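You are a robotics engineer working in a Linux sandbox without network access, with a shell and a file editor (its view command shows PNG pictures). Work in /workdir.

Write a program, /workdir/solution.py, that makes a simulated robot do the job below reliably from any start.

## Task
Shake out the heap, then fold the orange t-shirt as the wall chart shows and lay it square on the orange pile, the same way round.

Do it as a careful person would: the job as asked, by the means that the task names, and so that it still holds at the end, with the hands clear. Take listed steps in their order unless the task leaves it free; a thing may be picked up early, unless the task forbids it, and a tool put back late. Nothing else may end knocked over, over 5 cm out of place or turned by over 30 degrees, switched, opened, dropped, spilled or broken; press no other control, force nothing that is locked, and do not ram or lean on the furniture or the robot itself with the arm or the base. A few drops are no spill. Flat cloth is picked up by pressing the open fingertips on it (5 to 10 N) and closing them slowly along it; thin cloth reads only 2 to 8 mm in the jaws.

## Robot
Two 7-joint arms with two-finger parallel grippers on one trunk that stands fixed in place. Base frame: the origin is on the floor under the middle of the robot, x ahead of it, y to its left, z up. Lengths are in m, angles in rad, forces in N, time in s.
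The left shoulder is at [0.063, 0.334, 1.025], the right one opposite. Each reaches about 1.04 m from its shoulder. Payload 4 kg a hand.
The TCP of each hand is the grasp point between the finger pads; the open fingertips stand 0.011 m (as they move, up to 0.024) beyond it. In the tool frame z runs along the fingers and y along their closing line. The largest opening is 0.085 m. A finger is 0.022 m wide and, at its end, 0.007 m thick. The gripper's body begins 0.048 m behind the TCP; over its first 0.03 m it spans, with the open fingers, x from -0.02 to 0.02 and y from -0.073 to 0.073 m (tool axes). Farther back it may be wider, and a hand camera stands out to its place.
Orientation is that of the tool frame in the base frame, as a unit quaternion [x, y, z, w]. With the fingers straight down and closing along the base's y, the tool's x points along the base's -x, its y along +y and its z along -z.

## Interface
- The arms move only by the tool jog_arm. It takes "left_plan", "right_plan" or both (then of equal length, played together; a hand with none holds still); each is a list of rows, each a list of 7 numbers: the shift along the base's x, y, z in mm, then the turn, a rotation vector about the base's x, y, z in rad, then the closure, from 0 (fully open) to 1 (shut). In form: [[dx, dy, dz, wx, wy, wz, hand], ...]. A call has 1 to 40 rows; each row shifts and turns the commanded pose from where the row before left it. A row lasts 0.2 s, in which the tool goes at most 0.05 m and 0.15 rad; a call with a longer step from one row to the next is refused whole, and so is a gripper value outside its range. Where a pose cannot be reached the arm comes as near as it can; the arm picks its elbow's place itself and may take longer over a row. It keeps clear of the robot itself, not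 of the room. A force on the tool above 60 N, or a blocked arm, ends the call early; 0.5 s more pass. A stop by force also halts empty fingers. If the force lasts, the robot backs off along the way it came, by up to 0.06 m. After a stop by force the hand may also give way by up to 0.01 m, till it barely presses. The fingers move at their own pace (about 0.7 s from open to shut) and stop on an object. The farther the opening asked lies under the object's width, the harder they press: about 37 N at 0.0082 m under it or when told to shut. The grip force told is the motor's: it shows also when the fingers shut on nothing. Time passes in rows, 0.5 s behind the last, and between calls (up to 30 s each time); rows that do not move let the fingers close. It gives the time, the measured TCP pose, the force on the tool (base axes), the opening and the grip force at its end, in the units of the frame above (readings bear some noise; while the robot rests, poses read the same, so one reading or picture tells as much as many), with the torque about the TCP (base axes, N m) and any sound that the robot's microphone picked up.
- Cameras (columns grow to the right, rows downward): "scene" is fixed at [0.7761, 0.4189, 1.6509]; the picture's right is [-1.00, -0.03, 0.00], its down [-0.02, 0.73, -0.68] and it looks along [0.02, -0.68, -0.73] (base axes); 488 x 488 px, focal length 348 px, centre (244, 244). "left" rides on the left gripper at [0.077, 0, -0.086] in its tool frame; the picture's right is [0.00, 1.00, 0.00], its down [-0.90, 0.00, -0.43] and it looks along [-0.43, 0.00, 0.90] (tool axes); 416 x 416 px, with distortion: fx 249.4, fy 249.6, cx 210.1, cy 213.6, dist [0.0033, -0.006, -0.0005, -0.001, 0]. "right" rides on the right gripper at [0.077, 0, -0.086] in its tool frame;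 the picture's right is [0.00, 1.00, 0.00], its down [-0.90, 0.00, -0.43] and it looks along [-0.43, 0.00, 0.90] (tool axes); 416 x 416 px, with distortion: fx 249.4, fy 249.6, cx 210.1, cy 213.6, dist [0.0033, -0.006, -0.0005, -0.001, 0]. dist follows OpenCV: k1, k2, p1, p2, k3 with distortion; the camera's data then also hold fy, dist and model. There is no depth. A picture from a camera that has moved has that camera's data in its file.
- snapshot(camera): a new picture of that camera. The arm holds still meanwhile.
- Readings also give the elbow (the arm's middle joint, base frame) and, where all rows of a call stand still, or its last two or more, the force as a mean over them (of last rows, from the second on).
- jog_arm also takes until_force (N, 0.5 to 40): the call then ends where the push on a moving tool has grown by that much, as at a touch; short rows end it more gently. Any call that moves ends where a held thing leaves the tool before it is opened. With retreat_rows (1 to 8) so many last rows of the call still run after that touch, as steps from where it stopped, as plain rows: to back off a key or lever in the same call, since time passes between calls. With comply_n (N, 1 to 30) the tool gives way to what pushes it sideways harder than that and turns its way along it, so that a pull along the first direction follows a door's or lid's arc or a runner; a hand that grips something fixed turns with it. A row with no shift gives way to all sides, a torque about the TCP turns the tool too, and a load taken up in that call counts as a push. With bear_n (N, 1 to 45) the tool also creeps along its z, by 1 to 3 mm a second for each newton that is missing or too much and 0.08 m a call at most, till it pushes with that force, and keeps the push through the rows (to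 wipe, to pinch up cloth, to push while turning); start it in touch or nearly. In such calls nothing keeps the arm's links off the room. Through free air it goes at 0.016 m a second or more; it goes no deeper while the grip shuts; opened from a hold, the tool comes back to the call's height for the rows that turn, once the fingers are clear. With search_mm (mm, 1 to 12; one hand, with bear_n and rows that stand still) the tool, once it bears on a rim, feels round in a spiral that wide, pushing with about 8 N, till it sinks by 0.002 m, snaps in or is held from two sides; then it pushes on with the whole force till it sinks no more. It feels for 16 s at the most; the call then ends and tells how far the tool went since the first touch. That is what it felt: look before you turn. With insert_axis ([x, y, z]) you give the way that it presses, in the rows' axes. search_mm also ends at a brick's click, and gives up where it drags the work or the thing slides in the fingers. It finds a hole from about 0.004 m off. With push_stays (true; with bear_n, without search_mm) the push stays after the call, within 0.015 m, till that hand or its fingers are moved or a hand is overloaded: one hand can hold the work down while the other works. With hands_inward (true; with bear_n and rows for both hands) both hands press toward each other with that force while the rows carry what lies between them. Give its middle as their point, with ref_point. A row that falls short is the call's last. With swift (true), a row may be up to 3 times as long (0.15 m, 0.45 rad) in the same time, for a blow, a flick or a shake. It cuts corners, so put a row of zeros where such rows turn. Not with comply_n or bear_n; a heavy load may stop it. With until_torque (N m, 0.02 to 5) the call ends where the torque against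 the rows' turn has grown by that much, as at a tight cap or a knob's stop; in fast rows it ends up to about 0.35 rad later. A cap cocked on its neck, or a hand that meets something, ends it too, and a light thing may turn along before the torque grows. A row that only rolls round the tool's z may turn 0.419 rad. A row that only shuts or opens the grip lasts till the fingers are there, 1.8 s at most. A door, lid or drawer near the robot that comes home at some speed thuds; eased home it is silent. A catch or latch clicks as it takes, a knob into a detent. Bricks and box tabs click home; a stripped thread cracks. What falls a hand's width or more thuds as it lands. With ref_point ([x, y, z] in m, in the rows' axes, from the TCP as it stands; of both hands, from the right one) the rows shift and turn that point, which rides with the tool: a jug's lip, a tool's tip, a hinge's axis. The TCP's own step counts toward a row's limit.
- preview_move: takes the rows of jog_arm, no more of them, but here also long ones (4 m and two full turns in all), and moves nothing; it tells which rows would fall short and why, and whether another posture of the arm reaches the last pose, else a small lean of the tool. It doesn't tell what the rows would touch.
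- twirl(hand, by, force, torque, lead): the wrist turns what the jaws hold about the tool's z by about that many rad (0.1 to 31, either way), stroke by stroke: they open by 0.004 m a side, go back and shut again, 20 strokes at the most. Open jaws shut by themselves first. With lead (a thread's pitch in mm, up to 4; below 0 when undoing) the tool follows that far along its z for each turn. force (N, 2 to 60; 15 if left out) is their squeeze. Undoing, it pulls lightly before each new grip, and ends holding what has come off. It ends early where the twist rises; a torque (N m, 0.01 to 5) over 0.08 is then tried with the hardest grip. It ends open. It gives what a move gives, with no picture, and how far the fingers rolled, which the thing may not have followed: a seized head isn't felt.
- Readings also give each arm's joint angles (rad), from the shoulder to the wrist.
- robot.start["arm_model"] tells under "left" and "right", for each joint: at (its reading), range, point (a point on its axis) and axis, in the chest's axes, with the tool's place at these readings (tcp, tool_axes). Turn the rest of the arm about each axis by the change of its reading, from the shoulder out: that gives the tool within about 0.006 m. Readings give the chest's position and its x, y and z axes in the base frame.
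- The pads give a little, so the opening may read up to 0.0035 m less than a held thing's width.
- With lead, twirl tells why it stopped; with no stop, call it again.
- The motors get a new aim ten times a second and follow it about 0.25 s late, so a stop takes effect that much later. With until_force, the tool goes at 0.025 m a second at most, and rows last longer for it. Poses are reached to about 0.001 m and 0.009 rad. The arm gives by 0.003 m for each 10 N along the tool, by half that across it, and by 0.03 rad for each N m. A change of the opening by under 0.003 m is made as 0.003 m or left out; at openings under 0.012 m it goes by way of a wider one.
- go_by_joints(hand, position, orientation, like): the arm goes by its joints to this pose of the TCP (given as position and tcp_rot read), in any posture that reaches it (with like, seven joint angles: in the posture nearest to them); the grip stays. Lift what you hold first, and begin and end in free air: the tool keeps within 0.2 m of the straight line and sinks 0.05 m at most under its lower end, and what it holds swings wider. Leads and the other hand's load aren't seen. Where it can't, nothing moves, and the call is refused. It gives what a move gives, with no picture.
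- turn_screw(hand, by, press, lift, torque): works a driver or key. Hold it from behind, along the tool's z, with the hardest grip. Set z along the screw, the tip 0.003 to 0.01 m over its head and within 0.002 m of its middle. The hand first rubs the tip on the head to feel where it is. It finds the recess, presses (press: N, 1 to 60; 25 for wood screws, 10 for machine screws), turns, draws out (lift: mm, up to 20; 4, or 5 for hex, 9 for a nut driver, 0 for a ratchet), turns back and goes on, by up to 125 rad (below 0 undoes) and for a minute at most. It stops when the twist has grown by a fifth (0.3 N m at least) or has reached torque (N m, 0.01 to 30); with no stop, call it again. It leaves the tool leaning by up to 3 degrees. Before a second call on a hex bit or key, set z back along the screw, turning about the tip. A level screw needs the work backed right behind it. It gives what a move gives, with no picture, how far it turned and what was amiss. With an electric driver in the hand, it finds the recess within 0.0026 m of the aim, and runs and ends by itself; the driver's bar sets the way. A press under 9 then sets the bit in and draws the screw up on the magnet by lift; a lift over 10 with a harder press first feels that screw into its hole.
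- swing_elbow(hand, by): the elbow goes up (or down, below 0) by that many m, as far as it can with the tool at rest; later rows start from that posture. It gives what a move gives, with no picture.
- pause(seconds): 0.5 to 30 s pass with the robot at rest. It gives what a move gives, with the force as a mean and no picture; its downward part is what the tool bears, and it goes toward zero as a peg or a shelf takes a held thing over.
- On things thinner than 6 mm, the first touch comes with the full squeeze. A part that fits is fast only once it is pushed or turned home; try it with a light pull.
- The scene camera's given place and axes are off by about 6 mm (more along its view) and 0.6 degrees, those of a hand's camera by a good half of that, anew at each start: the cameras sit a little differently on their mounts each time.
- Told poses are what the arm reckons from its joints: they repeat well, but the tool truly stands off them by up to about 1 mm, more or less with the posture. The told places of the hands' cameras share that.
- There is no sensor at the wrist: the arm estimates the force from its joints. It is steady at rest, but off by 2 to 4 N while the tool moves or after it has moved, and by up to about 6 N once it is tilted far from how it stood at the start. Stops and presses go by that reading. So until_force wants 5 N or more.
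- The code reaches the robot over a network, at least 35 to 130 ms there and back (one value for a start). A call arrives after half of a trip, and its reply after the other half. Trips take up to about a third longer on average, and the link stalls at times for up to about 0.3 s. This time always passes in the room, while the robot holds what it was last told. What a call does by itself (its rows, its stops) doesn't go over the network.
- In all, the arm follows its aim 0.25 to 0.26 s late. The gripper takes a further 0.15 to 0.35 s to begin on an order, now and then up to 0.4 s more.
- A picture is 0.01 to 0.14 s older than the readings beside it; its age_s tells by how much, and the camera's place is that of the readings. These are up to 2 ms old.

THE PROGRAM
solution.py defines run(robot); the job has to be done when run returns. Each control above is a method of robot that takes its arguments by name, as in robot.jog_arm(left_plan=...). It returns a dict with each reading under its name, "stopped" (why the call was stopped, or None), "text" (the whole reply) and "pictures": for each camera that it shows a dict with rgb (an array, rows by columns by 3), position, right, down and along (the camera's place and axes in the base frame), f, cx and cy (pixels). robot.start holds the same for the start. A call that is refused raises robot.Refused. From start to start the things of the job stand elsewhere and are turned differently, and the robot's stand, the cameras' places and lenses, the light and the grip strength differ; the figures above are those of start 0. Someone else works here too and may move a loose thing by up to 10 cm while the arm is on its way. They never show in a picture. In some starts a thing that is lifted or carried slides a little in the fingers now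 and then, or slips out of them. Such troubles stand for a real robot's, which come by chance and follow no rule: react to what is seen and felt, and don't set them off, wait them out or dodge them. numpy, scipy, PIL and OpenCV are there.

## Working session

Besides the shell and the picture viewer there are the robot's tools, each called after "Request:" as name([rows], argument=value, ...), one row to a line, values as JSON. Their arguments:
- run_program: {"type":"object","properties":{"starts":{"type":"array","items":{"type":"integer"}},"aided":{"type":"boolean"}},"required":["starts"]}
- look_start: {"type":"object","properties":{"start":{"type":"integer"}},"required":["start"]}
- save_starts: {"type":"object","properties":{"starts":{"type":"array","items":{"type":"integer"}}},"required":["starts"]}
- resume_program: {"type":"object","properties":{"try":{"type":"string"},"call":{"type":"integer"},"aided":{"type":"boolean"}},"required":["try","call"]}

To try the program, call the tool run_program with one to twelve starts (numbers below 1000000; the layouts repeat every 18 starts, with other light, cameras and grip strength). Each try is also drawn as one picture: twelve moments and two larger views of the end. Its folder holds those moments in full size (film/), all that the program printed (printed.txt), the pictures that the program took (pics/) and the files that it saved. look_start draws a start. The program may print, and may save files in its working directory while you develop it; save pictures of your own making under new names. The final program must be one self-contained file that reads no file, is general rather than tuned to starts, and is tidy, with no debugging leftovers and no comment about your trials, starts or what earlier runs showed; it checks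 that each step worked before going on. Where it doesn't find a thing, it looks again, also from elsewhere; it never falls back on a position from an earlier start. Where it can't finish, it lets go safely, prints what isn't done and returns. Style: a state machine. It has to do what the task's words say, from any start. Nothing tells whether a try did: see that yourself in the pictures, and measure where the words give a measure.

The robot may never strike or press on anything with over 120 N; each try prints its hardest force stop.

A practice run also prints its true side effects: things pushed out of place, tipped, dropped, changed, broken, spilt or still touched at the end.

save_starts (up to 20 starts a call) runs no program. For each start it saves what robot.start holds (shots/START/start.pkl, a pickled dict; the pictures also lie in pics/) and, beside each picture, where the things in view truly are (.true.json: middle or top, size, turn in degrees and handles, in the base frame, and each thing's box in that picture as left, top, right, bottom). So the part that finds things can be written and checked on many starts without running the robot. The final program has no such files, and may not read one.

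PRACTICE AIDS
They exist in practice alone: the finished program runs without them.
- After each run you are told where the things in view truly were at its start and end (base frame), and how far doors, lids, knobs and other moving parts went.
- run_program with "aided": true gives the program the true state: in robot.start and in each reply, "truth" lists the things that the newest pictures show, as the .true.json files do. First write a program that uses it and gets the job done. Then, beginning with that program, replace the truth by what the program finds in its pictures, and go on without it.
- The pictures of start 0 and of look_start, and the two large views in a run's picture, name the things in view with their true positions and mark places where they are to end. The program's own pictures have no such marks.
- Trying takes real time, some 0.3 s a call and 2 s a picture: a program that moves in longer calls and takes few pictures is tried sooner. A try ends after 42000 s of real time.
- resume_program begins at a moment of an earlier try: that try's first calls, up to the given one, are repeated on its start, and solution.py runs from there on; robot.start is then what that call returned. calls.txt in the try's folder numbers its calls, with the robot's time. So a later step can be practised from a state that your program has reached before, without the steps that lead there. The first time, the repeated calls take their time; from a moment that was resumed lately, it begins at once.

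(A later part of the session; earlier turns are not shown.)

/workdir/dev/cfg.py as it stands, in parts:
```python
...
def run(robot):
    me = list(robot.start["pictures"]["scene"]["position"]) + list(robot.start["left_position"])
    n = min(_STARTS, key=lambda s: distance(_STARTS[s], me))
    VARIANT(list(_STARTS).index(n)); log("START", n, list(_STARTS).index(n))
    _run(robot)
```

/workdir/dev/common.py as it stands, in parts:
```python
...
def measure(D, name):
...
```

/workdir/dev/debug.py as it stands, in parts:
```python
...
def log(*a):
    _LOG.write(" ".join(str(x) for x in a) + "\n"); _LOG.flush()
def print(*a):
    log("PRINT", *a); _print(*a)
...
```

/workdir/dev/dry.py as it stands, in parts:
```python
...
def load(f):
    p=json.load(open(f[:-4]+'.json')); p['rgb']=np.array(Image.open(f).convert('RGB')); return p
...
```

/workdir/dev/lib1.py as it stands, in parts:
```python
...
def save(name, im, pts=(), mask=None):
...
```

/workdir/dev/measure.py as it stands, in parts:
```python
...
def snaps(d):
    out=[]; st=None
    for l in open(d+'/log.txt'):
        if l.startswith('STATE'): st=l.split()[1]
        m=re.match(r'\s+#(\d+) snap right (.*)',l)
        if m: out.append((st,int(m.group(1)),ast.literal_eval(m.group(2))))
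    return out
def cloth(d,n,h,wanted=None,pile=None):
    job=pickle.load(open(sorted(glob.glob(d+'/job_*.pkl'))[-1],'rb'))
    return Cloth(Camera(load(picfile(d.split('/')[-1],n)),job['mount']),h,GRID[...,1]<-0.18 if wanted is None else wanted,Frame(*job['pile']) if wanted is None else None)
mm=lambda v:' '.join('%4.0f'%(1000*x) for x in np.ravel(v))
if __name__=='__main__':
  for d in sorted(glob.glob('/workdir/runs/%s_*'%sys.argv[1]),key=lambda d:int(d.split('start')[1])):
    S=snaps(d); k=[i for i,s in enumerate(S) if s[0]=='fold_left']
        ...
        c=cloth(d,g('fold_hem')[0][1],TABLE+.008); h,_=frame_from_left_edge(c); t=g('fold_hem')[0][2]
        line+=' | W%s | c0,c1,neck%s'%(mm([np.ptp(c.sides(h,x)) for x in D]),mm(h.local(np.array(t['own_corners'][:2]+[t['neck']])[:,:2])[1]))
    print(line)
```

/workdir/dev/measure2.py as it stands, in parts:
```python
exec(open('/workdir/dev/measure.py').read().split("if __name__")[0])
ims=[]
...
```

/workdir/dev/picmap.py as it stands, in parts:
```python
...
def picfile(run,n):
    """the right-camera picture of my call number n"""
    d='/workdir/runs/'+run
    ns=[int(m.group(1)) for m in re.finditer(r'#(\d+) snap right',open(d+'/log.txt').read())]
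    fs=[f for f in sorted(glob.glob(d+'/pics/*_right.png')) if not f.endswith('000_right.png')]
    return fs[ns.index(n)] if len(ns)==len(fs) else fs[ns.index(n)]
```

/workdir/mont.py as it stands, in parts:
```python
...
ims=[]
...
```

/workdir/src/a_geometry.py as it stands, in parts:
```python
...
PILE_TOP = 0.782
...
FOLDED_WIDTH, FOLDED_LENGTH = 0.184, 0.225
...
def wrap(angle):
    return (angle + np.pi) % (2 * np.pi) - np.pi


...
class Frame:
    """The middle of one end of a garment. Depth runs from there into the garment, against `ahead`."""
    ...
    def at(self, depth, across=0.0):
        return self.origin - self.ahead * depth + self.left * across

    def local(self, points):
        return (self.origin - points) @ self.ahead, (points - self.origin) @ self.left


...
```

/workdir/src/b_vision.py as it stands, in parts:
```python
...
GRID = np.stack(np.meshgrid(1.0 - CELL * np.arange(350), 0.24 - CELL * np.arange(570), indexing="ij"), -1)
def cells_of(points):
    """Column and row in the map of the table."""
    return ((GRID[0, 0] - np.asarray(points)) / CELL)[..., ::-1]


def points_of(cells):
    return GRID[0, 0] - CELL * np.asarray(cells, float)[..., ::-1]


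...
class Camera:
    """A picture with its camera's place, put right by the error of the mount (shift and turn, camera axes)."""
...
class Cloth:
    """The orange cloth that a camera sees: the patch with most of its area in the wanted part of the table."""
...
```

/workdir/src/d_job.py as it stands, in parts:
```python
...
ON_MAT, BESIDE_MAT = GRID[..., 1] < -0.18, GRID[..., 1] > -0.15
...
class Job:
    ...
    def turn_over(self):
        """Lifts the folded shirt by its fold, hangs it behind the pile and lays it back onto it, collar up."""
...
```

View /workdir/m.png

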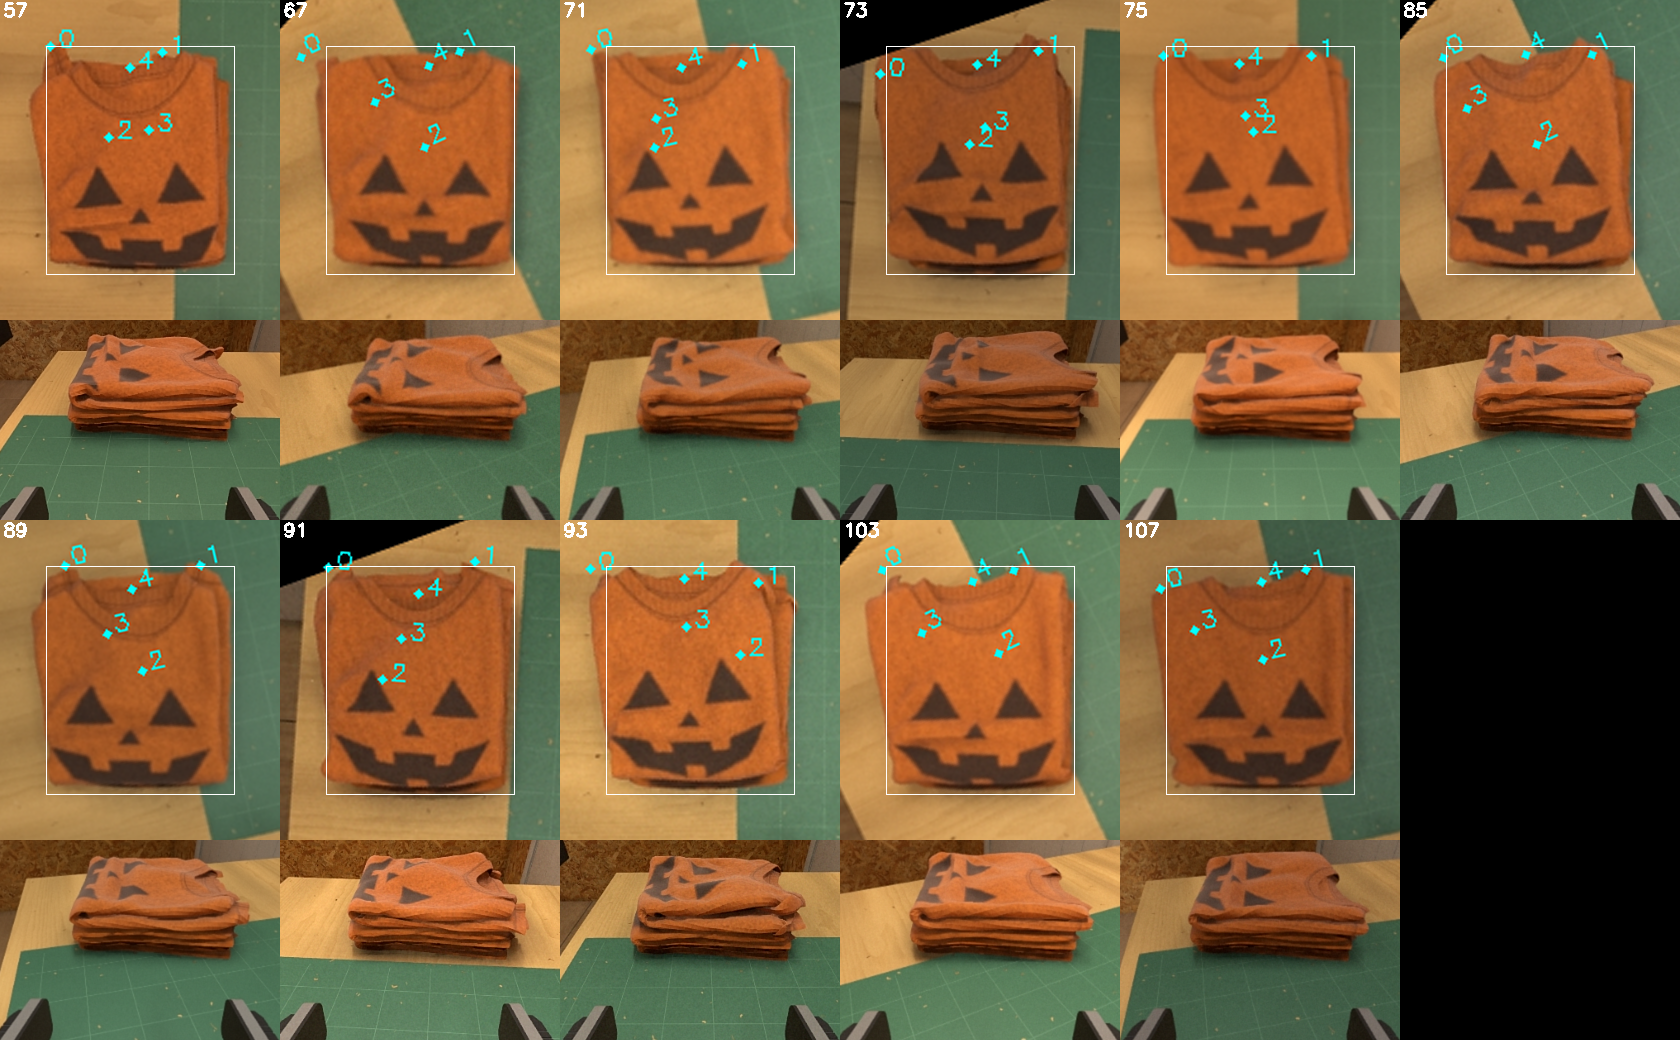

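```bash
cd /workdir && cat > dev/hang.py <<'E'
exec(open('/workdir/dev/measure.py').read().split("if __name__")[0])
for d in sorted(glob.glob('/workdir/runs/%s_*'%sys.argv[1]),key=lambda d:int(d.split('start')[1])):
    L=open(d+'/log.txt').read(); 
    if 'STATE inspect' not in L: continue
    seg=L[L.rindex('STATE turn_over'):]
    S=[(int(m.group(1)),m.group(2),ast.literal_eval(m.group(3))) for m in re.finditer(r'#(\d+) snap (\w+) (.*)',seg)]
    x,y,a=map(float,re.search(r'= turn_over.* fold=F\((\S+) (\S+) (\S+)deg',seg).groups()); fold=Frame((x,y),np.radians(a))
    pile=Frame(*pickle.load(open(sorted(glob.glob(d+'/job_*.pkl'))[-1],'rb'))['pile'])
    out=d.split('start')[1].rjust(4)+' a%+3.0f p%+3.0f'%(a,np.degrees(pile.angle))
    k=[i for i,s in enumerate(S) if s[1]=='scene']
    for i,f in ((k[0]-1,fold),(k[0]+2,fold),(k[1]+2,pile),(k[2],pile)):
        t=S[i][2]; P=np.array(t['own_corners'][:2]+[t['neck']]); de,ac=f.local(P[:,:2])
        out+=' | ac'+mm(ac)+' d'+mm(de[:2]-de[2])
    print(out)
E
python3 dev/hang.py 025; ls runs/025_start57/pics | tail -30 | grep png | tr '\n' ' '; cat dev/picmap.py mont.py
```

```text
  57 a +2 p +1 | ac  48  -30   -0 d -46  -41 | ac  64  -25    7 d  34   30 | ac  70  -24    5 d  33   25 | ac  89  -22    8 d -21  -14
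  67 a -5 p-25 | ac  44  -39   -7 d -34  -35 | ac  91  -39  -18 d  46   18 | ac 101  -40  -10 d  43   26 | ac 118  -39   -9 d  -7  -14
  71 a -4 p-13 | ac  29  -39   22 d -61   -7 | ac  83  -46   19 d  41   33 | ac  95  -45   18 d  26   19 | ac 108  -42   19 d -18   -2
  73 a -1 p +4 | ac  55  -54    3 d -24   28 | ac  78  -59    2 d  24   25 | ac  90  -55    5 d  28   21 | ac 100  -58    2 d   7  -15
  75 a -2 p +0 | ac  54  -64   13 d  17   15 | ac  71  -56   14 d  39   32 | ac  84  -49   20 d  34   20 | ac  96  -51   20 d  -9   -9
  85 a -3 p-25 | ac  44  -54    2 d  16   26 | ac  65  -59    4 d  30   40 | ac  88  -54    7 d  30   26 | ac  96  -52   14 d   3   -2
  89 a -3 p-13 | ac  21  -61   -2 d -39  -51 | ac  47  -60    4 d  28   34 | ac  70  -54    9 d   8   25 | ac  76  -60    8 d -24  -25
  91 a +1 p +4 | ac  24  -46  -11 d -43  -49 | ac  66  -63  -12 d  48   45 | ac  84  -59   -6 d  29   22 | ac  91  -55   -0 d -26  -33
  93 a -1 p +0 | ac  65  -58    3 d  22   19 | ac  92  -60   12 d  38   37 | ac 101  -59   16 d  46   33 | ac 110  -59   15 d -12    1
 103 a -5 p-26 | ac  44  -28   -6 d  16    9 | ac  79  -36    4 d  32   28 | ac  93  -29    6 d  35   19 | ac  98  -34    8 d -12  -13
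 107 a -5 p-13 | ac  28  -32   -5 d -52  -43 | ac  88  -60  -14 d  44   30 | ac  92  -48   -4 d  61   12 | ac 101  -45   -1 d   6  -11
104_right.png 116_right.png 129_right.png 132_right.png 139_scene.png 140_left.png 141_right.png 143_scene.png 144_left.png 145_right.png 147_scene.png 148_left.png 149_right.png 155_right.png 158_right.png import glob,re
def picfile(run,n):
    """the right-camera picture of my call number n"""
    d='/workdir/runs/'+run
    ns=[int(m.group(1)) for m in re.finditer(r'#(\d+) snap right',open(d+'/log.txt').read())]
    fs=[f for f in sorted(glob.glob(d+'/pics/*_right.png')) if not f.endswith('000_right.png')]
    return fs[ns.index(n)] if len(ns)==len(fs) else fs[ns.index(n)]
import sys,glob,cv2,numpy as np
from PIL import Image
# usage: mont.py out width cols files...
out,size,cols=sys.argv[1],int(sys.argv[2]),int(sys.argv[3])
ims=[]
for f in sys.argv[4:]:
    try: im=np.array(Image.open(f).convert('RGB'))
    except Exception: im=np.zeros((10,20,3),np.uint8)
    h,w=im.shape[:2]; s=size/w
    c=cv2.resize(im,(size,int(h*s)),interpolation=cv2.INTER_CUBIC if s>1 else cv2.INTER_AREA)
    parts=f.split('/'); lab=(parts[1].split('start')[-1]+':' if parts[0]=='runs' else '')+parts[-1][:-4]
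    cv2.putText(c,lab,(3,14),0,0.45,(0,0,0),3); cv2.putText(c,lab,(3,14),0,0.45,(255,255,255),1)
    ims.append(c)
while len(ims)%cols: ims.append(np.zeros((5,size,3),np.uint8))
rows=[]
for i in range(0,len(ims),cols):
    H=max(a.shape[0] for a in ims[i:i+cols])
    rows.append(np.hstack([np.vstack([a,np.zeros((H-a.shape[0],size,3),np.uint8)]) for a in ims[i:i+cols]]))
Image.fromarray(np.vstack(rows)).save(out)
```

```bash
cd /workdir && python3 - <<'E'
import glob,numpy as np,cv2,json
from PIL import Image
rows=[]
for s in (57,67,75):
    d='runs/025_start%d/pics/'%s
    sc=sorted(glob.glob(d+'*_scene.png'))[1:]; le=sorted(glob.glob(d+'*_left.png'))[1:]
    ri=[d+'%03d_right.png'%(int(f[-12:-9])+1) for f in le]
    row=[]
    for k in (0,1):
        j=json.load(open(sc[k][:-4]+'.json')); P=np.array([.52,-.28,.95] if k==0 else [.78,-.03,.86])-j['position']
        u=j['f']*(P@j['right'])/(P@j['along'])+j['cx']; v=j['f']*(P@j['down'])/(P@j['along'])+j['cy']; r=int(.19*j['f']/(P@j['along']))
        im=Image.open(sc[k]).convert('RGB').crop((int(u-r),int(v-r),int(u+r),int(v+r))).resize((300,300),Image.BICUBIC); row.append(np.array(im))
        for f in (le[k],ri[k]): row.append(np.array(Image.open(f).convert('RGB').resize((300,300))))
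    rows.append(np.hstack(row))
Image.fromarray(np.vstack(rows)).save('m.png')
E
```

```text
(no output)
```

View /workdir/m.png

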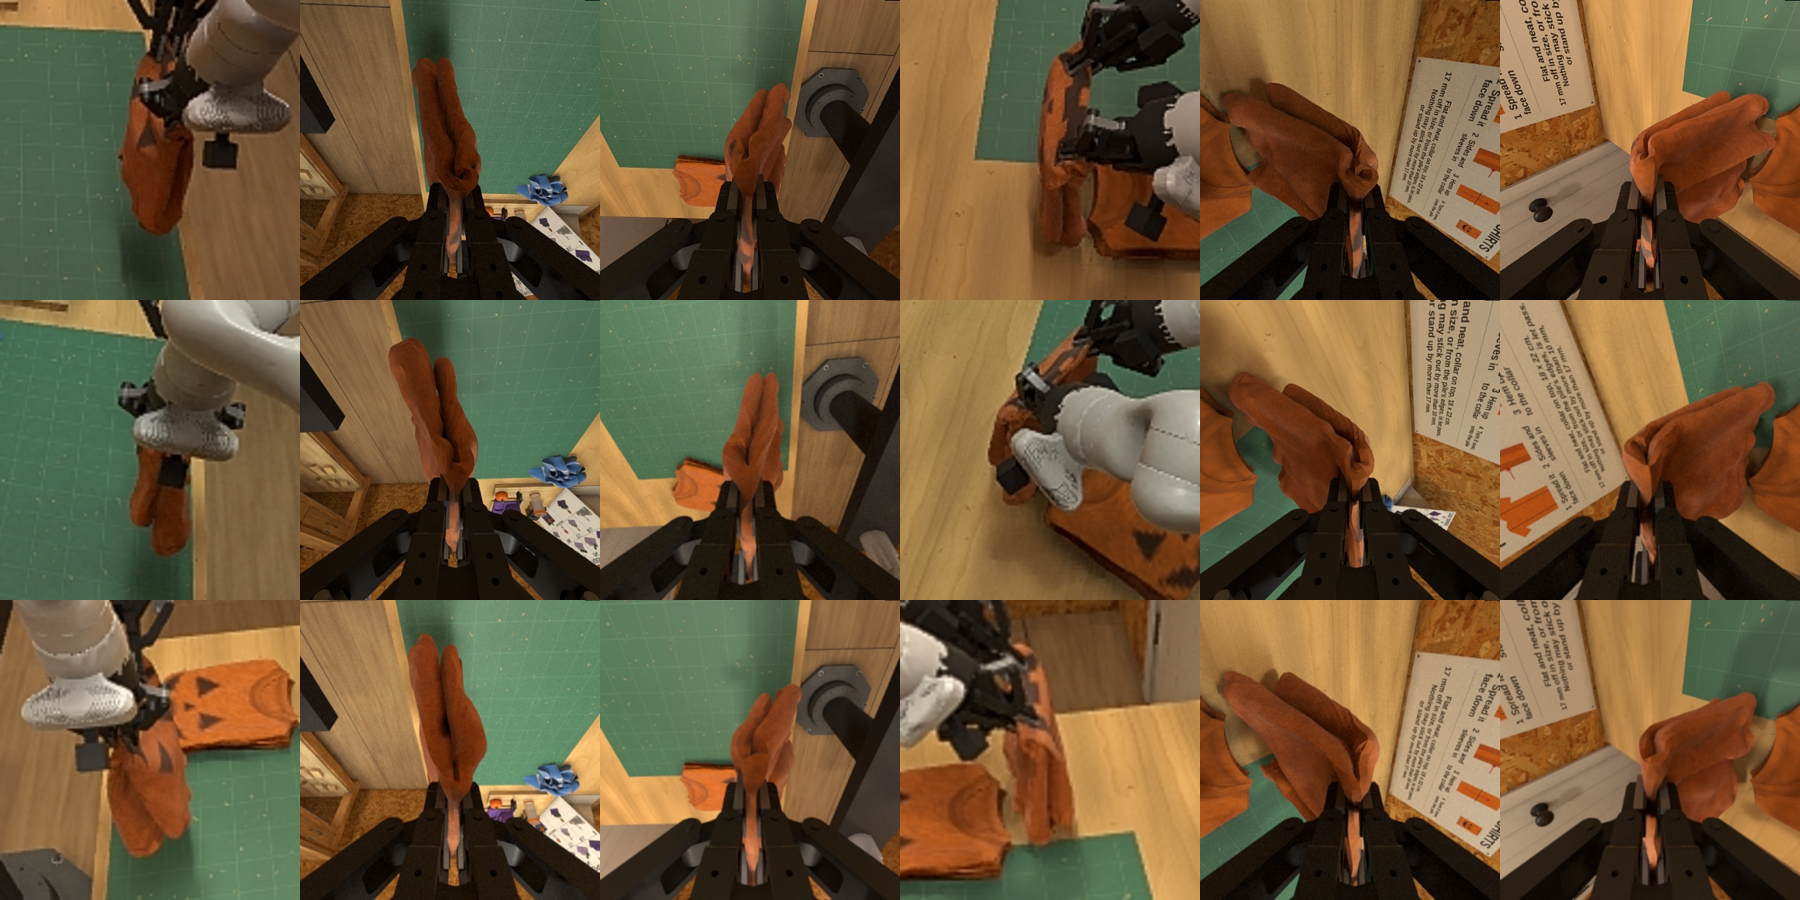

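```bash
cd /workdir && for s in 55 57 67 71 73 75 85 89 91 93 103 107; do echo -n "$s: "; grep -E 'pinch<fold_hem' runs/025_start$s/log.txt | grep -oE 'w[0-9.]+' | tr '\n' ' '; echo -n " | carry "; grep -E 'carry<fold_hem' runs/025_start$s/log.txt | grep -oE 'w[0-9.]+' | tr '\n' ' '; echo -n " | turn "; grep -E 'pinch<turn_over' runs/025_start$s/log.txt | grep -oE 'w[0-9.]+' | tr '\n' ' ';echo; done; for s in 42 43 44 45 46 47 49 50 51 52 53; do echo -n "$s: "; grep -E 'pinch<fold_hem' runs/022_start$s/log.txt | grep -oE 'w[0-9.]+' | tr '\n' ' '; echo -n " | carry "; grep -E 'carry<fold_hem' runs/022_start$s/log.txt | grep -oE 'w[0-9.]+' | tr '\n' ' '; echo; done; grep -oE 'pile=F\([^)]*\)' runs/025_start55/log.txt | uniq; grep -c "see_pile" runs/025_start55/log.txt; python3 mont.py m.png 420 4 $(ls runs/025_start55/pics/*right.png | tail -3) runs/025_start55/pics/$(ls runs/025_start55/pics | grep right.png | sed -n 5p) $(ls runs/025_start55/v*turn_over.png) runs/025_start55/v012_survey.png $(ls runs/025_start55/film/* | tail -1)
```

```text
55: w4.3 w8.4  | carry w4.1 w3.5  | turn 
57: w4.8 w6.4  | carry w4.8 w6.4  | turn w8.4 w8.0 
67: w4.5 w4.0  | carry w4.5 w4.0  | turn w6.7 w7.5 
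71: w3.5 w4.0  | carry w3.5 w4.0  | turn w6.8 w7.7 
73: w2.9 w8.4 w2.5 w3.2  | carry w2.9 w0.0 w2.1 w3.2  | turn w8.0 w7.2 
75: w2.9 w3.5  | carry w2.9 w3.5  | turn w7.2 w7.2 
85: w3.5 w6.8  | carry w3.5 w3.3  | turn w9.7 w8.4 
89: w5.7 w5.1  | carry w4.8 w5.1  | turn w8.1 w8.7 
91: w4.0 w4.0  | carry w4.0 w4.0  | turn w7.2 w7.6 
93: w7.6 w3.2  | carry w3.6 w3.2  | turn w7.2 w7.9 
103: w5.0 w5.3  | carry w4.3 w5.3  | turn w7.9 w7.6 
107: w3.7 w4.8  | carry w3.2 w4.8  | turn w8.0 w8.0 
42: w3.6 w3.6  | carry w3.6 w3.6 
43: w4.7 w3.9  | carry w4.4 w3.9 
44: w4.8 w4.4  | carry w4.8 w4.4 
45: w5.9 w4.3  | carry w5.7 w4.3 
46: w4.0 w4.7  | carry w4.0 w4.3 
47: w5.2 w5.2  | carry w5.2 w4.8 
49: w4.5 w4.0  | carry w4.5 w3.5 
50: w3.9 w5.6  | carry w3.9 w5.3 
51: w4.1 w6.7  | carry w4.1 w6.7 
52: w4.0 w4.0  | carry w4.0 w3.6 
53: w4.8 w6.0  | carry w4.3 w6.0 
pile=F(0.808 0.033 4deg)
17
```

View /workdir/m.png

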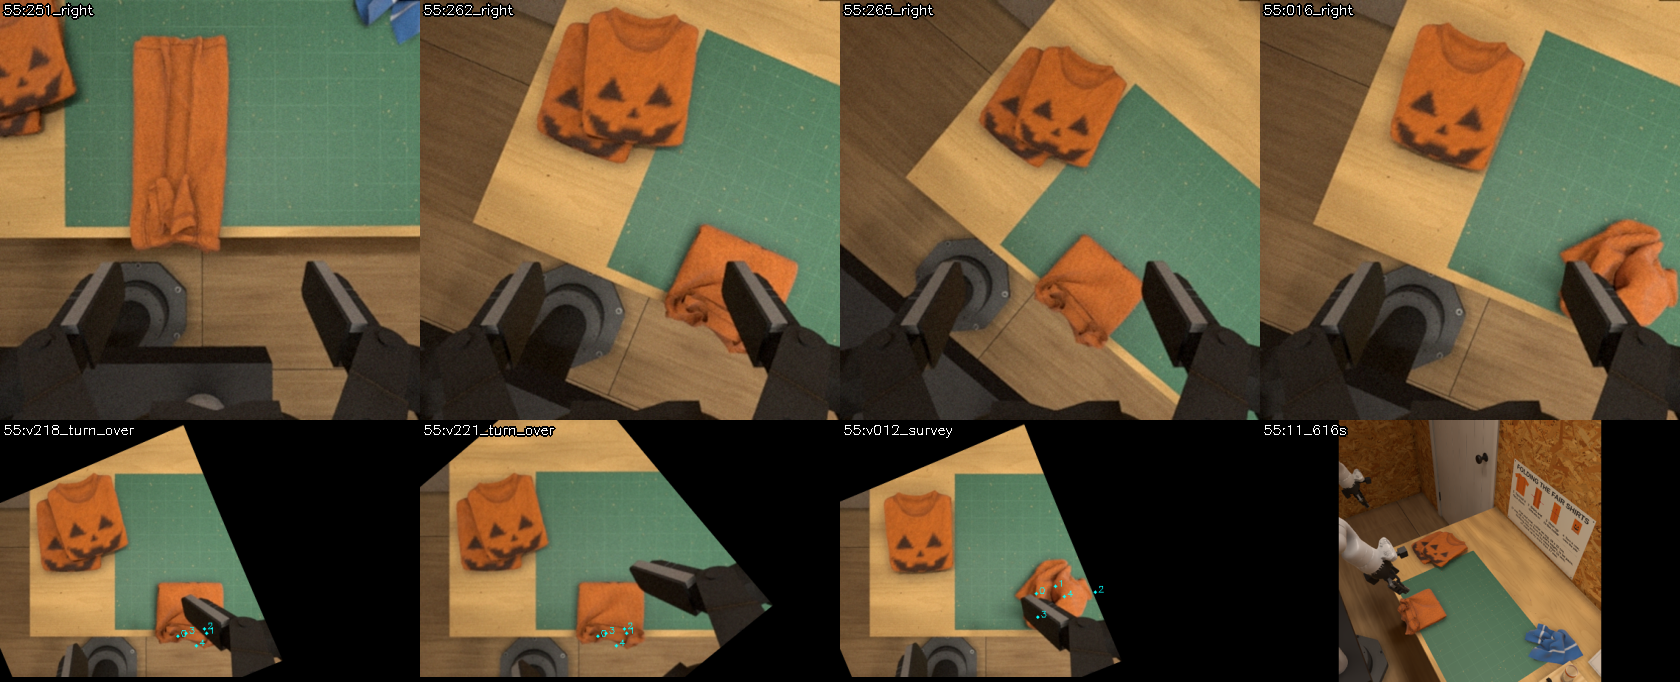

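```bash
cd /workdir && python3 - <<'E'
exec(open('/workdir/dev/measure.py').read().split("if __name__")[0])
d='/workdir/runs/025_start55'
fs=sorted(glob.glob(d+'/pics/*_right.png')); ims=[]
for f in fs:
    p=load(f)
    if p['position'][1]>-0.2: ims.append(f)
print([f[-13:-10] for f in ims])
import subprocess; subprocess.run(['python3','mont.py','m.png','260','7']+[f.replace('/workdir/','') for f in ims[:21]])
E
tail -3 runs/025_start55/log.txt | cut -c1-300; sed -n 1,45p runs/025_start55/calls.txt | cut -c1-110; grep -h "true pile" runs/02[125]_*/log.txt | sed 's/.*true pile//' | sort | uniq -c
```

```text
['013', '016', '054', '057', '083', '086', '110', '113', '135', '138', '171', '174', '190', '193', '209', '212', '262', '265']
  #222 [3421/616] travel<clear_hands | r [0.394, -0.4, 1.179] F[-1, 1, 1] w85.3 q[-0.3, -0.2, 0.0, 1.7, -0.1, 1.2, 0.3]
PRINT Not done: the pile is not in sight, so the folded shirt is left on the mat.
mount [-2.8 -0.6  0.8  4.3  2.7  3.1] true pile [([0.71, 0.059, 0.75], -88.0)]
1 8.1 s go_by_joints
2 12.7 s go_by_joints
3 13.7 s jog_arm
4 13.8 s snapshot
5 18.7 s go_by_joints
6 19.7 s jog_arm
7 19.9 s snapshot
8 22.8 s go_by_joints
9 23.9 s jog_arm
10 24.0 s snapshot
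11 25.2 s jog_arm
12 25.4 s snapshot
13 28.4 s go_by_joints
14 29.4 s jog_arm
15 29.5 s snapshot
16 32.5 s go_by_joints
17 34.7 s jog_arm
18 38.7 s jog_arm
19 42.7 s jog_arm
20 50.2 s jog_arm
21 53.8 s jog_arm
22 56.4 s jog_arm
23 59.9 s go_by_joints
24 61.5 s jog_arm
25 61.6 s snapshot
26 66.0 s go_by_joints
27 71.3 s go_by_joints
28 73.5 s jog_arm
29 83.0 s jog_arm
30 86.9 s jog_arm
31 88.9 s jog_arm
32 89.7 s jog_arm
33 93.2 s jog_arm
34 96.9 s jog_arm
35 99.8 s jog_arm
36 103.5 s go_by_joints
37 107.2 s go_by_joints
38 109.2 s jog_arm
39 109.3 s snapshot
40 112.0 s go_by_joints
41 113.0 s jog_arm
42 113.1 s snapshot
43 116.2 s go_by_joints
44 117.2 s jog_arm
45 117.3 s snapshot
      1  [([0.581, -0.001, 0.771], -86.0), ([0.593, 0.005, 0.75], -89.0)]
      4  [([0.607, -0.037, 0.771], -89.0), ([0.617, -0.033, 0.75], -92.0)]
      1  [([0.61, -0.014, 0.771], -74.0), ([0.619, -0.002, 0.75], -77.0)]
      4  [([0.614, -0.041, 0.771], -102.0), ([0.623, -0.042, 0.75], -105.0)]
      1  [([0.614, -0.041, 0.771], -102.0)]
      1  [([0.615, -0.007, 0.771], -101.0), ([0.625, -0.009, 0.75], -103.0)]
      1  [([0.617, 0.025, 0.771], -84.0), ([0.629, 0.033, 0.75], -87.0)]
      1  [([0.623, -0.04, 0.771], -66.0), ([0.631, -0.034, 0.75], -69.0)]
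      1  [([0.623, -0.04, 0.771], -66.0)]
      1  [([0.628, -0.032, 0.771], -110.0), ([0.637, -0.029, 0.75], -112.0)]
      1  [([0.631, -0.025, 0.771], -107.0), ([0.641, -0.024, 0.75], -110.0)]
      1  [([0.632, -0.044, 0.771], -101.0), ([0.642, -0.046, 0.75], -104.0)]
      1  [([0.642, -0.054, 0.771], -86.0), ([0.654, -0.047, 0.75], -88.0)]
      1  [([0.659, -0.035, 0.771], -66.0), ([0.667, -0.028, 0.75], -69.0)]
      5  [([0.66, -0.031, 0.771], -115.0), ([0.669, -0.026, 0.75], -117.0)]
      2  [([0.666, -0.019, 0.771], -73.0)]
      1  [([0.681, -0.016, 0.771], -100.0), ([0.691, -0.019, 0.75], -103.0)]
      1  [([0.688, 0.003, 0.771], -108.0), ([0.698, 0.005, 0.75], -110.0)]
      1  [([0.688, 0.003, 0.771], -108.0)]
      3  [([0.701, 0.025, 0.771], -87.0), ([0.712, 0.031, 0.75], -89.0)]
      1  [([0.71, 0.059, 0.75], -88.0)]
      2  []
```

View /workdir/m.png

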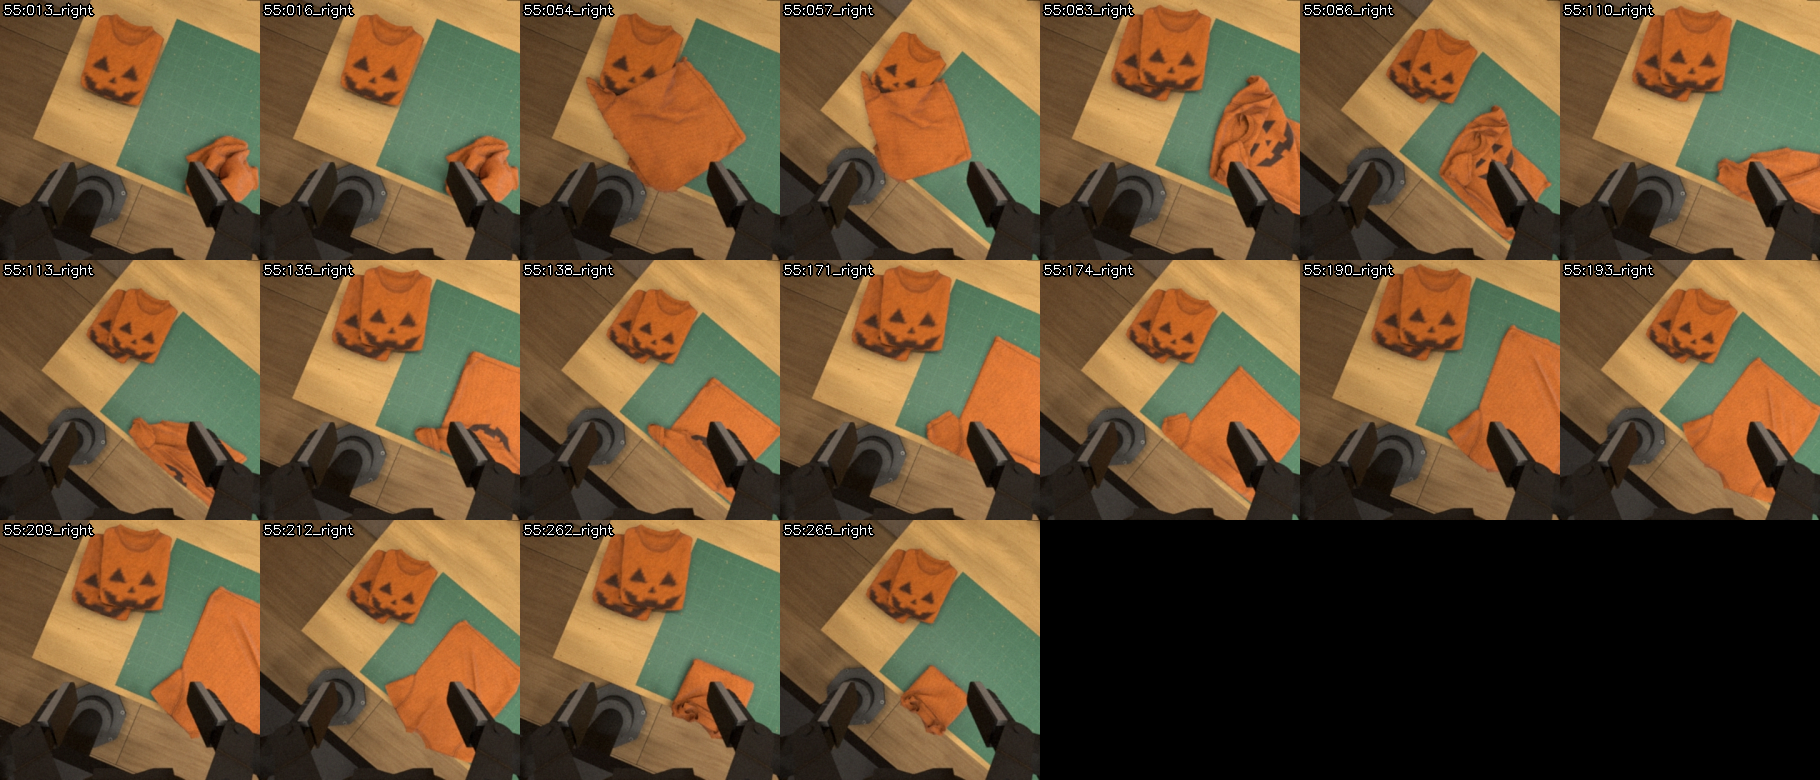

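```bash
cd /workdir && awk '/STATE open_up/{n++} n>=1 && n<=2' runs/025_start55/log.txt | sed 's/ q\[[^]]*\]//g' | cut -c1-260 | head -60; python3 mont.py m.png 560 3 runs/025_start55/v025* runs/025_start55/v045* runs/025_start55/v048*
```

```text
STATE open_up at #22 [374/56]
  #23 [377/60] travel<picture | r [0.394, -0.4, 1.179] F[0, 0, 0] w40.0
  #24 [378/62] picture<see_shirt | r [0.394, -0.401, 1.179] F[-1, 0, 1] w85.3
  #25 snap right {'own_corners':[[0.67,-0.284,0.743],[0.578,-0.413,0.742],[0.561,-0.675,0.749],[0.589,-0.264,0.741]],'neck':[0.538,-0.492,0.742],'lies_open':0.36,'top_z':0.793}
  #26 [381/66] travel<come_down | r [0.577, -0.661, 0.881] F[0, -2, 0] w85.3
  #27 [384/71] travel<come_down | l [0.605, -0.264, 0.883] F[0, 0, 0] w85.3
  #28 [391/74] come_down<pinch | l [0.607, -0.264, 0.775] F[0, -2, 1] w50.5 | r [0.577, -0.661, 0.771] F[1, -1, 2] w50.5
  #29 [602/83] pinch<take_tips | l [0.606, -0.266, 0.769] F[-3, -1, 7] w3.5 | r [0.579, -0.66, 0.767] F[1, 3, 8] w8.4
  #30 [673/87] carry<open_up | l [0.635, -0.184, 1.165] F[0, 4, -2] w3.5 | r [0.629, -0.573, 1.168] F[1, 3, 0] w4.3
  #31 [710/89] carry<open_up | l [0.635, -0.16, 1.165] F[-1, 1, 0] w3.5 | r [0.63, -0.597, 1.169] F[2, 2, 3] w4.3
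      ! stopped in row 1 (left hand): the force on the tool changed by as much as was asked; the commanded pose now lies on the row's line, as far along as the tool got
  #32 [726/90] carry<open_up | l [0.636, -0.168, 1.174] F[-1, 2, -1] w3.5 | r [0.632, -0.591, 1.173] F[0, 3, 2] w4.3
  #33 [787/93] shake<open_up | l [0.636, -0.168, 1.174] F[-1, 1, -3] w3.5 | r [0.633, -0.59, 1.172] F[2, 1, 1] w4.3
  #34 [853/97] carry<open_up | l [0.46, -0.181, 0.777] F[0, -1, -1] w3.5 | r [0.459, -0.599, 0.776] F[0, 1, 1] w4.3
  #35 [890/100] let_go<open_up | l [0.46, -0.181, 0.897] F[-1, 0, 0] w40.5 | r [0.46, -0.599, 0.897] F[-1, 0, 1] w40.5
   = open_up -> assess shirt=Cloth(0.050 p0) turn=-0.080 more=0.100 pair=Pair(0.417 -0.08) pile=F(0.808 0.033 4deg)
STATE assess at #35 [890/100]
  #36 [929/104] travel<picture | l [0.45, 0.301, 1.0] F[-1, 2, 0] w40.5
  #37 [933/107] travel<picture | r [0.492, -0.091, 1.079] F[0, 0, 0] w40.5
  #38 [934/109] picture<see_pile | r [0.492, -0.092, 1.079] F[0, 0, 0] w85.3
  #39 snap right {'own_corners':[[0.757,-0.08,0.755],[0.601,-0.331,0.742],[0.384,-0.175,0.642],[0.597,0.139,0.741]],'neck':[0.455,-0.032,0.742],'lies_open':0.65,'top_z':0.792}
  #40 [937/112] travel<picture | r [0.516, -0.139, 1.179] F[0, 2, 0] w85.3
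  #41 [937/113] picture<see_pile | r [0.515, -0.139, 1.179] F[0, 2, 1] w85.3
  #42 snap right {'own_corners':[[0.757,-0.08,0.755],[0.601,-0.331,0.742],[0.384,-0.175,0.642],[0.597,0.139,0.741]],'neck':[0.455,-0.032,0.742],'lies_open':0.65,'top_z':0.792}
  #43 [940/116] travel<picture | r [0.394, -0.4, 1.179] F[1, 1, 3] w85.3
  #44 [941/117] picture<see_shirt | r [0.394, -0.4, 1.179] F[1, 1, 3] w85.3
  #45 snap right {'own_corners':[[0.757,-0.08,0.755],[0.601,-0.331,0.742],[0.384,-0.175,0.642],[0.597,0.139,0.741]],'neck':[0.455,-0.032,0.742],'lies_open':0.65,'top_z':0.792}
   = assess -> open_up shirt=Cloth(0.075 p0) hem=F(0.681 -0.230 -32deg) width=0.255 quality=0.855 pile=F(0.808 0.033 4deg)
STATE open_up at #45 [941/117]
  #46 [942/118] picture<see_shirt | r [0.394, -0.4, 1.179] F[1, 1, 3] w85.3
  #47 snap right {'own_corners':[[0.757,-0.08,0.755],[0.601,-0.331,0.742],[0.384,-0.175,0.642],[0.597,0.139,0.741]],'neck':[0.455,-0.032,0.742],'lies_open':0.65,'top_z':0.792}
  #48 [945/123] travel<come_down | r [0.735, -0.096, 0.883] F[0, 0, 2] w85.3
  #49 [948/127] travel<come_down | l [0.502, 0.048, 0.882] F[0, 3, -1] w40.5
  #50 [954/129] come_down<pinch | l [0.502, 0.048, 0.772] F[-1, 1, -1] w50.5 | r [0.739, -0.099, 0.783] F[2, -1, 8] w51.6
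  #51 [1059/137] pinch<take_tips | l [0.502, 0.046, 0.767] F[-2, 1, 5] w4.1 | r [0.734, -0.094, 0.768] F[0, 1, 7] w3.5
  #52 [1118/141] carry<open_up | l [0.638, -0.248, 1.168] F[-1, 5, -3] w3.5 | r [0.632, -0.51, 1.171] F[0, 3, 2] w3.5
  #53 [1145/144] carry<open_up | l [0.637, -0.216, 1.17] F[-2, 0, -1] w3.5 | r [0.632, -0.543, 1.172] F[1, 4, -1] w3.5
      ! stopped in row 2 (left hand): the force on the tool changed by as much as was asked; the commanded pose now lies on the row's line, as far along as the tool got
  #54 [1155/145] carry<open_up | l [0.639, -0.221, 1.172] F[-1, 0, -3] w3.5 | r [0.632, -0.536, 1.173] F[1, 2, 3] w3.2
  #55 [1191/148] shake<open_up | l [0.639, -0.222, 1.173] F[-2, 1, -1] w3.5 | r [0.633, -0.535, 1.174] F[0, 2, 2] w3.5
  #56 [1233/152] carry<open_up | l [0.46, -0.236, 0.777] F[0, -1, 0] w3.5 | r [0.458, -0.543, 0.776] F[-1, 1, 1] w3.2
  #57 [1261/155] let_go<open_up | l [0.461, -0.235, 0.896] F[-2, 0, -1] w39.7 | r [0.459, -0.544, 0.895] F[-2, 1, 1] w40.0
   = open_up -> assess shirt=Cloth(0.075 p0) turn=0.640 more=0.110 apex=[0.739,-0.094] pair=Pair(0.305 1.07) pile=F(0.808 0.033 4deg)
STATE assess at #57 [1261/155]
  #58 [1264/160] travel<picture | l [0.45, 0.3, 1.0] F[1, 1, 0] w39.7
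  #59 [1266/163] travel<picture | r [0.492, -0.09, 1.079] F[0, 0, 2] w40.0
  #60 [1267/165] picture<see_pile | r [0.492, -0.091, 1.079] F[1, 0, 2] w85.3
  #61 snap right {'own_corners':[[0.46,-0.558,0.764],[0.671,-0.537,0.742],[0.761,-0.226,0.754],[0.572,-0.254,0.764]],'neck':[0.575,-0.262,0.744],'lies_open':0.64,'top_z':0.784}
  #62 [1269/168] travel<picture | r [0.515, -0.139, 1.179] F[0, 1, 0] w85.3
  #63 [1270/169] picture<see_pile | r [0.515, -0.139, 1.179] F[0, 1, 0] w85.3
  #64 snap right {'own_corners':[[0.46,-0.558,0.764],[0.671,-0.537,0.742],[0.761,-0.226,0.754],[0.572,-0.254,0.764]],'neck':[0.575,-0.262,0.744],'lies_open':0.64,'top_z':0.784}
  #65 [1272/172] travel<picture | r [0.394, -0.4, 1.179] F[-1, 0, 2] w85.3
  #66 [1273/172] picture<see_shirt | r [0.395, -0.4, 1.179] F[-1, 1, 2] w85.3
  #67 snap right {'own_corners':[[0.46,-0.558,0.764],[0.671,-0.537,0.742],[0.761,-0.226,0.754],[0.572,-0.254,0.764]],'neck':[0.575,-0.262,0.744],'lies_open':0.64,'top_z':0.784}
   = assess -> open_up shirt=Cloth(0.095 p41) hem=F(0.765 -0.268 5deg) width=0.144 quality=0.416 pile=F(0.808 0.033 4deg)
```

View /workdir/m.png

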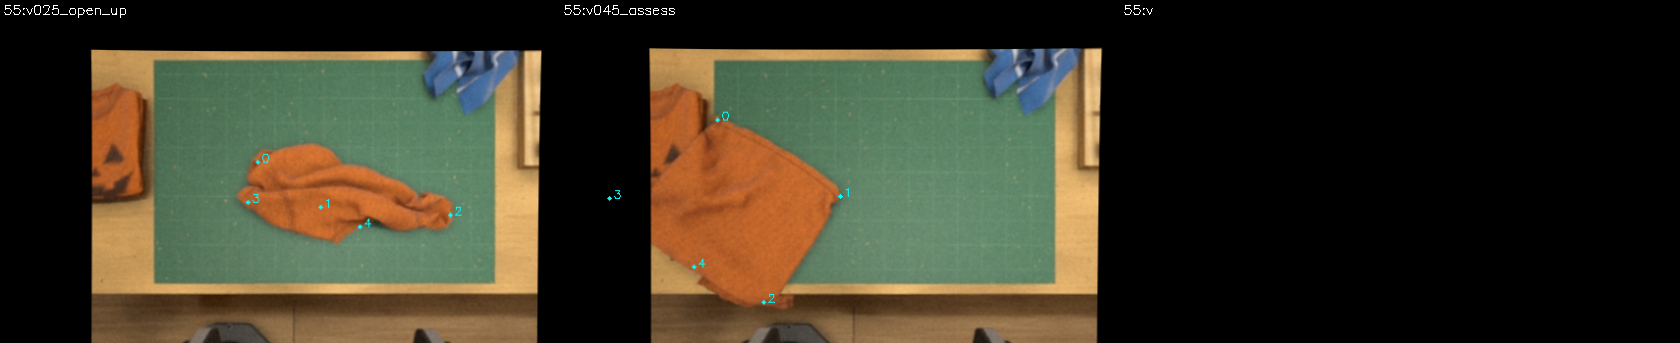

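```bash
cd /workdir && python3 - <<'E'
import glob,re,collections
tot=collections.Counter(); 
for d in sorted(glob.glob('runs/02[125]_*')):
    prev=None; last=''
    for l in open(d+'/log.txt'):
        m=re.match(r'\s+#(\d+) \[(\d+)/(\d+)\] (\S+)',l)
        if not m: continue
        n,t,c,w=int(m.group(1)),int(m.group(2)),int(m.group(3)),m.group(4)
        if prev and w.startswith('travel') and ('let_go' in last or 'brush' in last):
            tot[last]+=1
            if t-prev[0]>22: print(d,n,last,t-prev[0],c-prev[1])
        prev=(t,c); last=w
print(tot)
E
ls runs/025_start55/film; sed -n 30,40p runs/025_start55/calls.txt
```

```text
runs/022_start45 85 let_go<swap_sleeves 42 3
runs/022_start48 66 let_go<swap_sleeves 41 4
runs/022_start50 85 let_go<swap_sleeves 26 3
runs/022_start52 156 let_go<turn_over 41 8
runs/025_start55 36 let_go<open_up 39 4
Counter({'let_go<open_up': 115, 'let_go<shake_out': 60, 'let_go<fold_side': 48, 'brush_off<spread': 35, 'let_go<fold_hem': 25, 'let_go<turn_over': 24, 'let_go<lay_sideways': 22, 'let_go<put_down': 11, 'let_go<swap_sleeves': 11, 'let_go<spread': 10, 'let_go<fold_left': 8, 'let_go<<lambda>': 4, 'let_go<fold_right': 2})
00_0s.png
01_25s.png
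02_56s.png
03_89s.png
04_116s.png
05_145s.png
06_198s.png
07_250s.png
08_316s.png
09_403s.png
10_505s.png
11_616s.png
30 86.9 s jog_arm
31 88.9 s jog_arm
32 89.7 s jog_arm
33 93.2 s jog_arm
34 96.9 s jog_arm
35 99.8 s jog_arm
36 103.5 s go_by_joints
37 107.2 s go_by_joints
38 109.2 s jog_arm
39 109.3 s snapshot
40 112.0 s go_by_joints
```

```bash
cd /workdir && cat > dev/t3.py <<'E'
exec(open('/workdir/dev/measure.py').read().split("if __name__")[0])
for d in sorted(glob.glob('/workdir/runs/02[125]_*')):
    L=open(d+'/log.txt').read(); m=re.search(r'true pile (.*)',L); T=[t for t in ast.literal_eval(m.group(1)) if t[0][2]>.76]
    if not T: continue
    true=Frame(T[0][0][:2],np.radians(T[0][1]+90))
    job=pickle.load(open(sorted(glob.glob(d+'/job_*.pkl'))[1],'rb'))
    c=Cloth(Camera(load(picfile(d.split('/')[-1],12)),job['mount']),PILE_TOP,BESIDE_MAT)
    mask=np.zeros(GRID.shape[:2],np.uint8); ce=np.int32(np.round(cells_of(c.print))); mask[ce[:,1],ce[:,0]]=1
    n,lab,st,cen=cv2.connectedComponentsWithStats(mask)
    P=points_of(cen[1:]); de,ac=true.local(P); o=np.argsort(np.round(de/.02)*10-ac)
    p=Frame(*job['pile'])
    print(d[-7:],'outline',mm(true.local(p.at(FOLDED_LENGTH/2))),'%+.1f'%np.degrees(wrap(p.angle-true.angle)),'|',*['(%4.0f %4.0f a%3d)'%(de[i]*1e3,ac[i]*1e3,st[i+1,4]) for i in o])
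E
python3 dev/t3.py
```

```text
Traceback (most recent call last):
  File "/workdir/dev/t3.py", line 7, in <module>
    c=Cloth(Camera(load(picfile(d.split('/')[-1],12)),job['mount']),PILE_TOP,BESIDE_MAT)
                                                                             ^^^^^^^^^^
NameError: name 'BESIDE_MAT' is not defined
```

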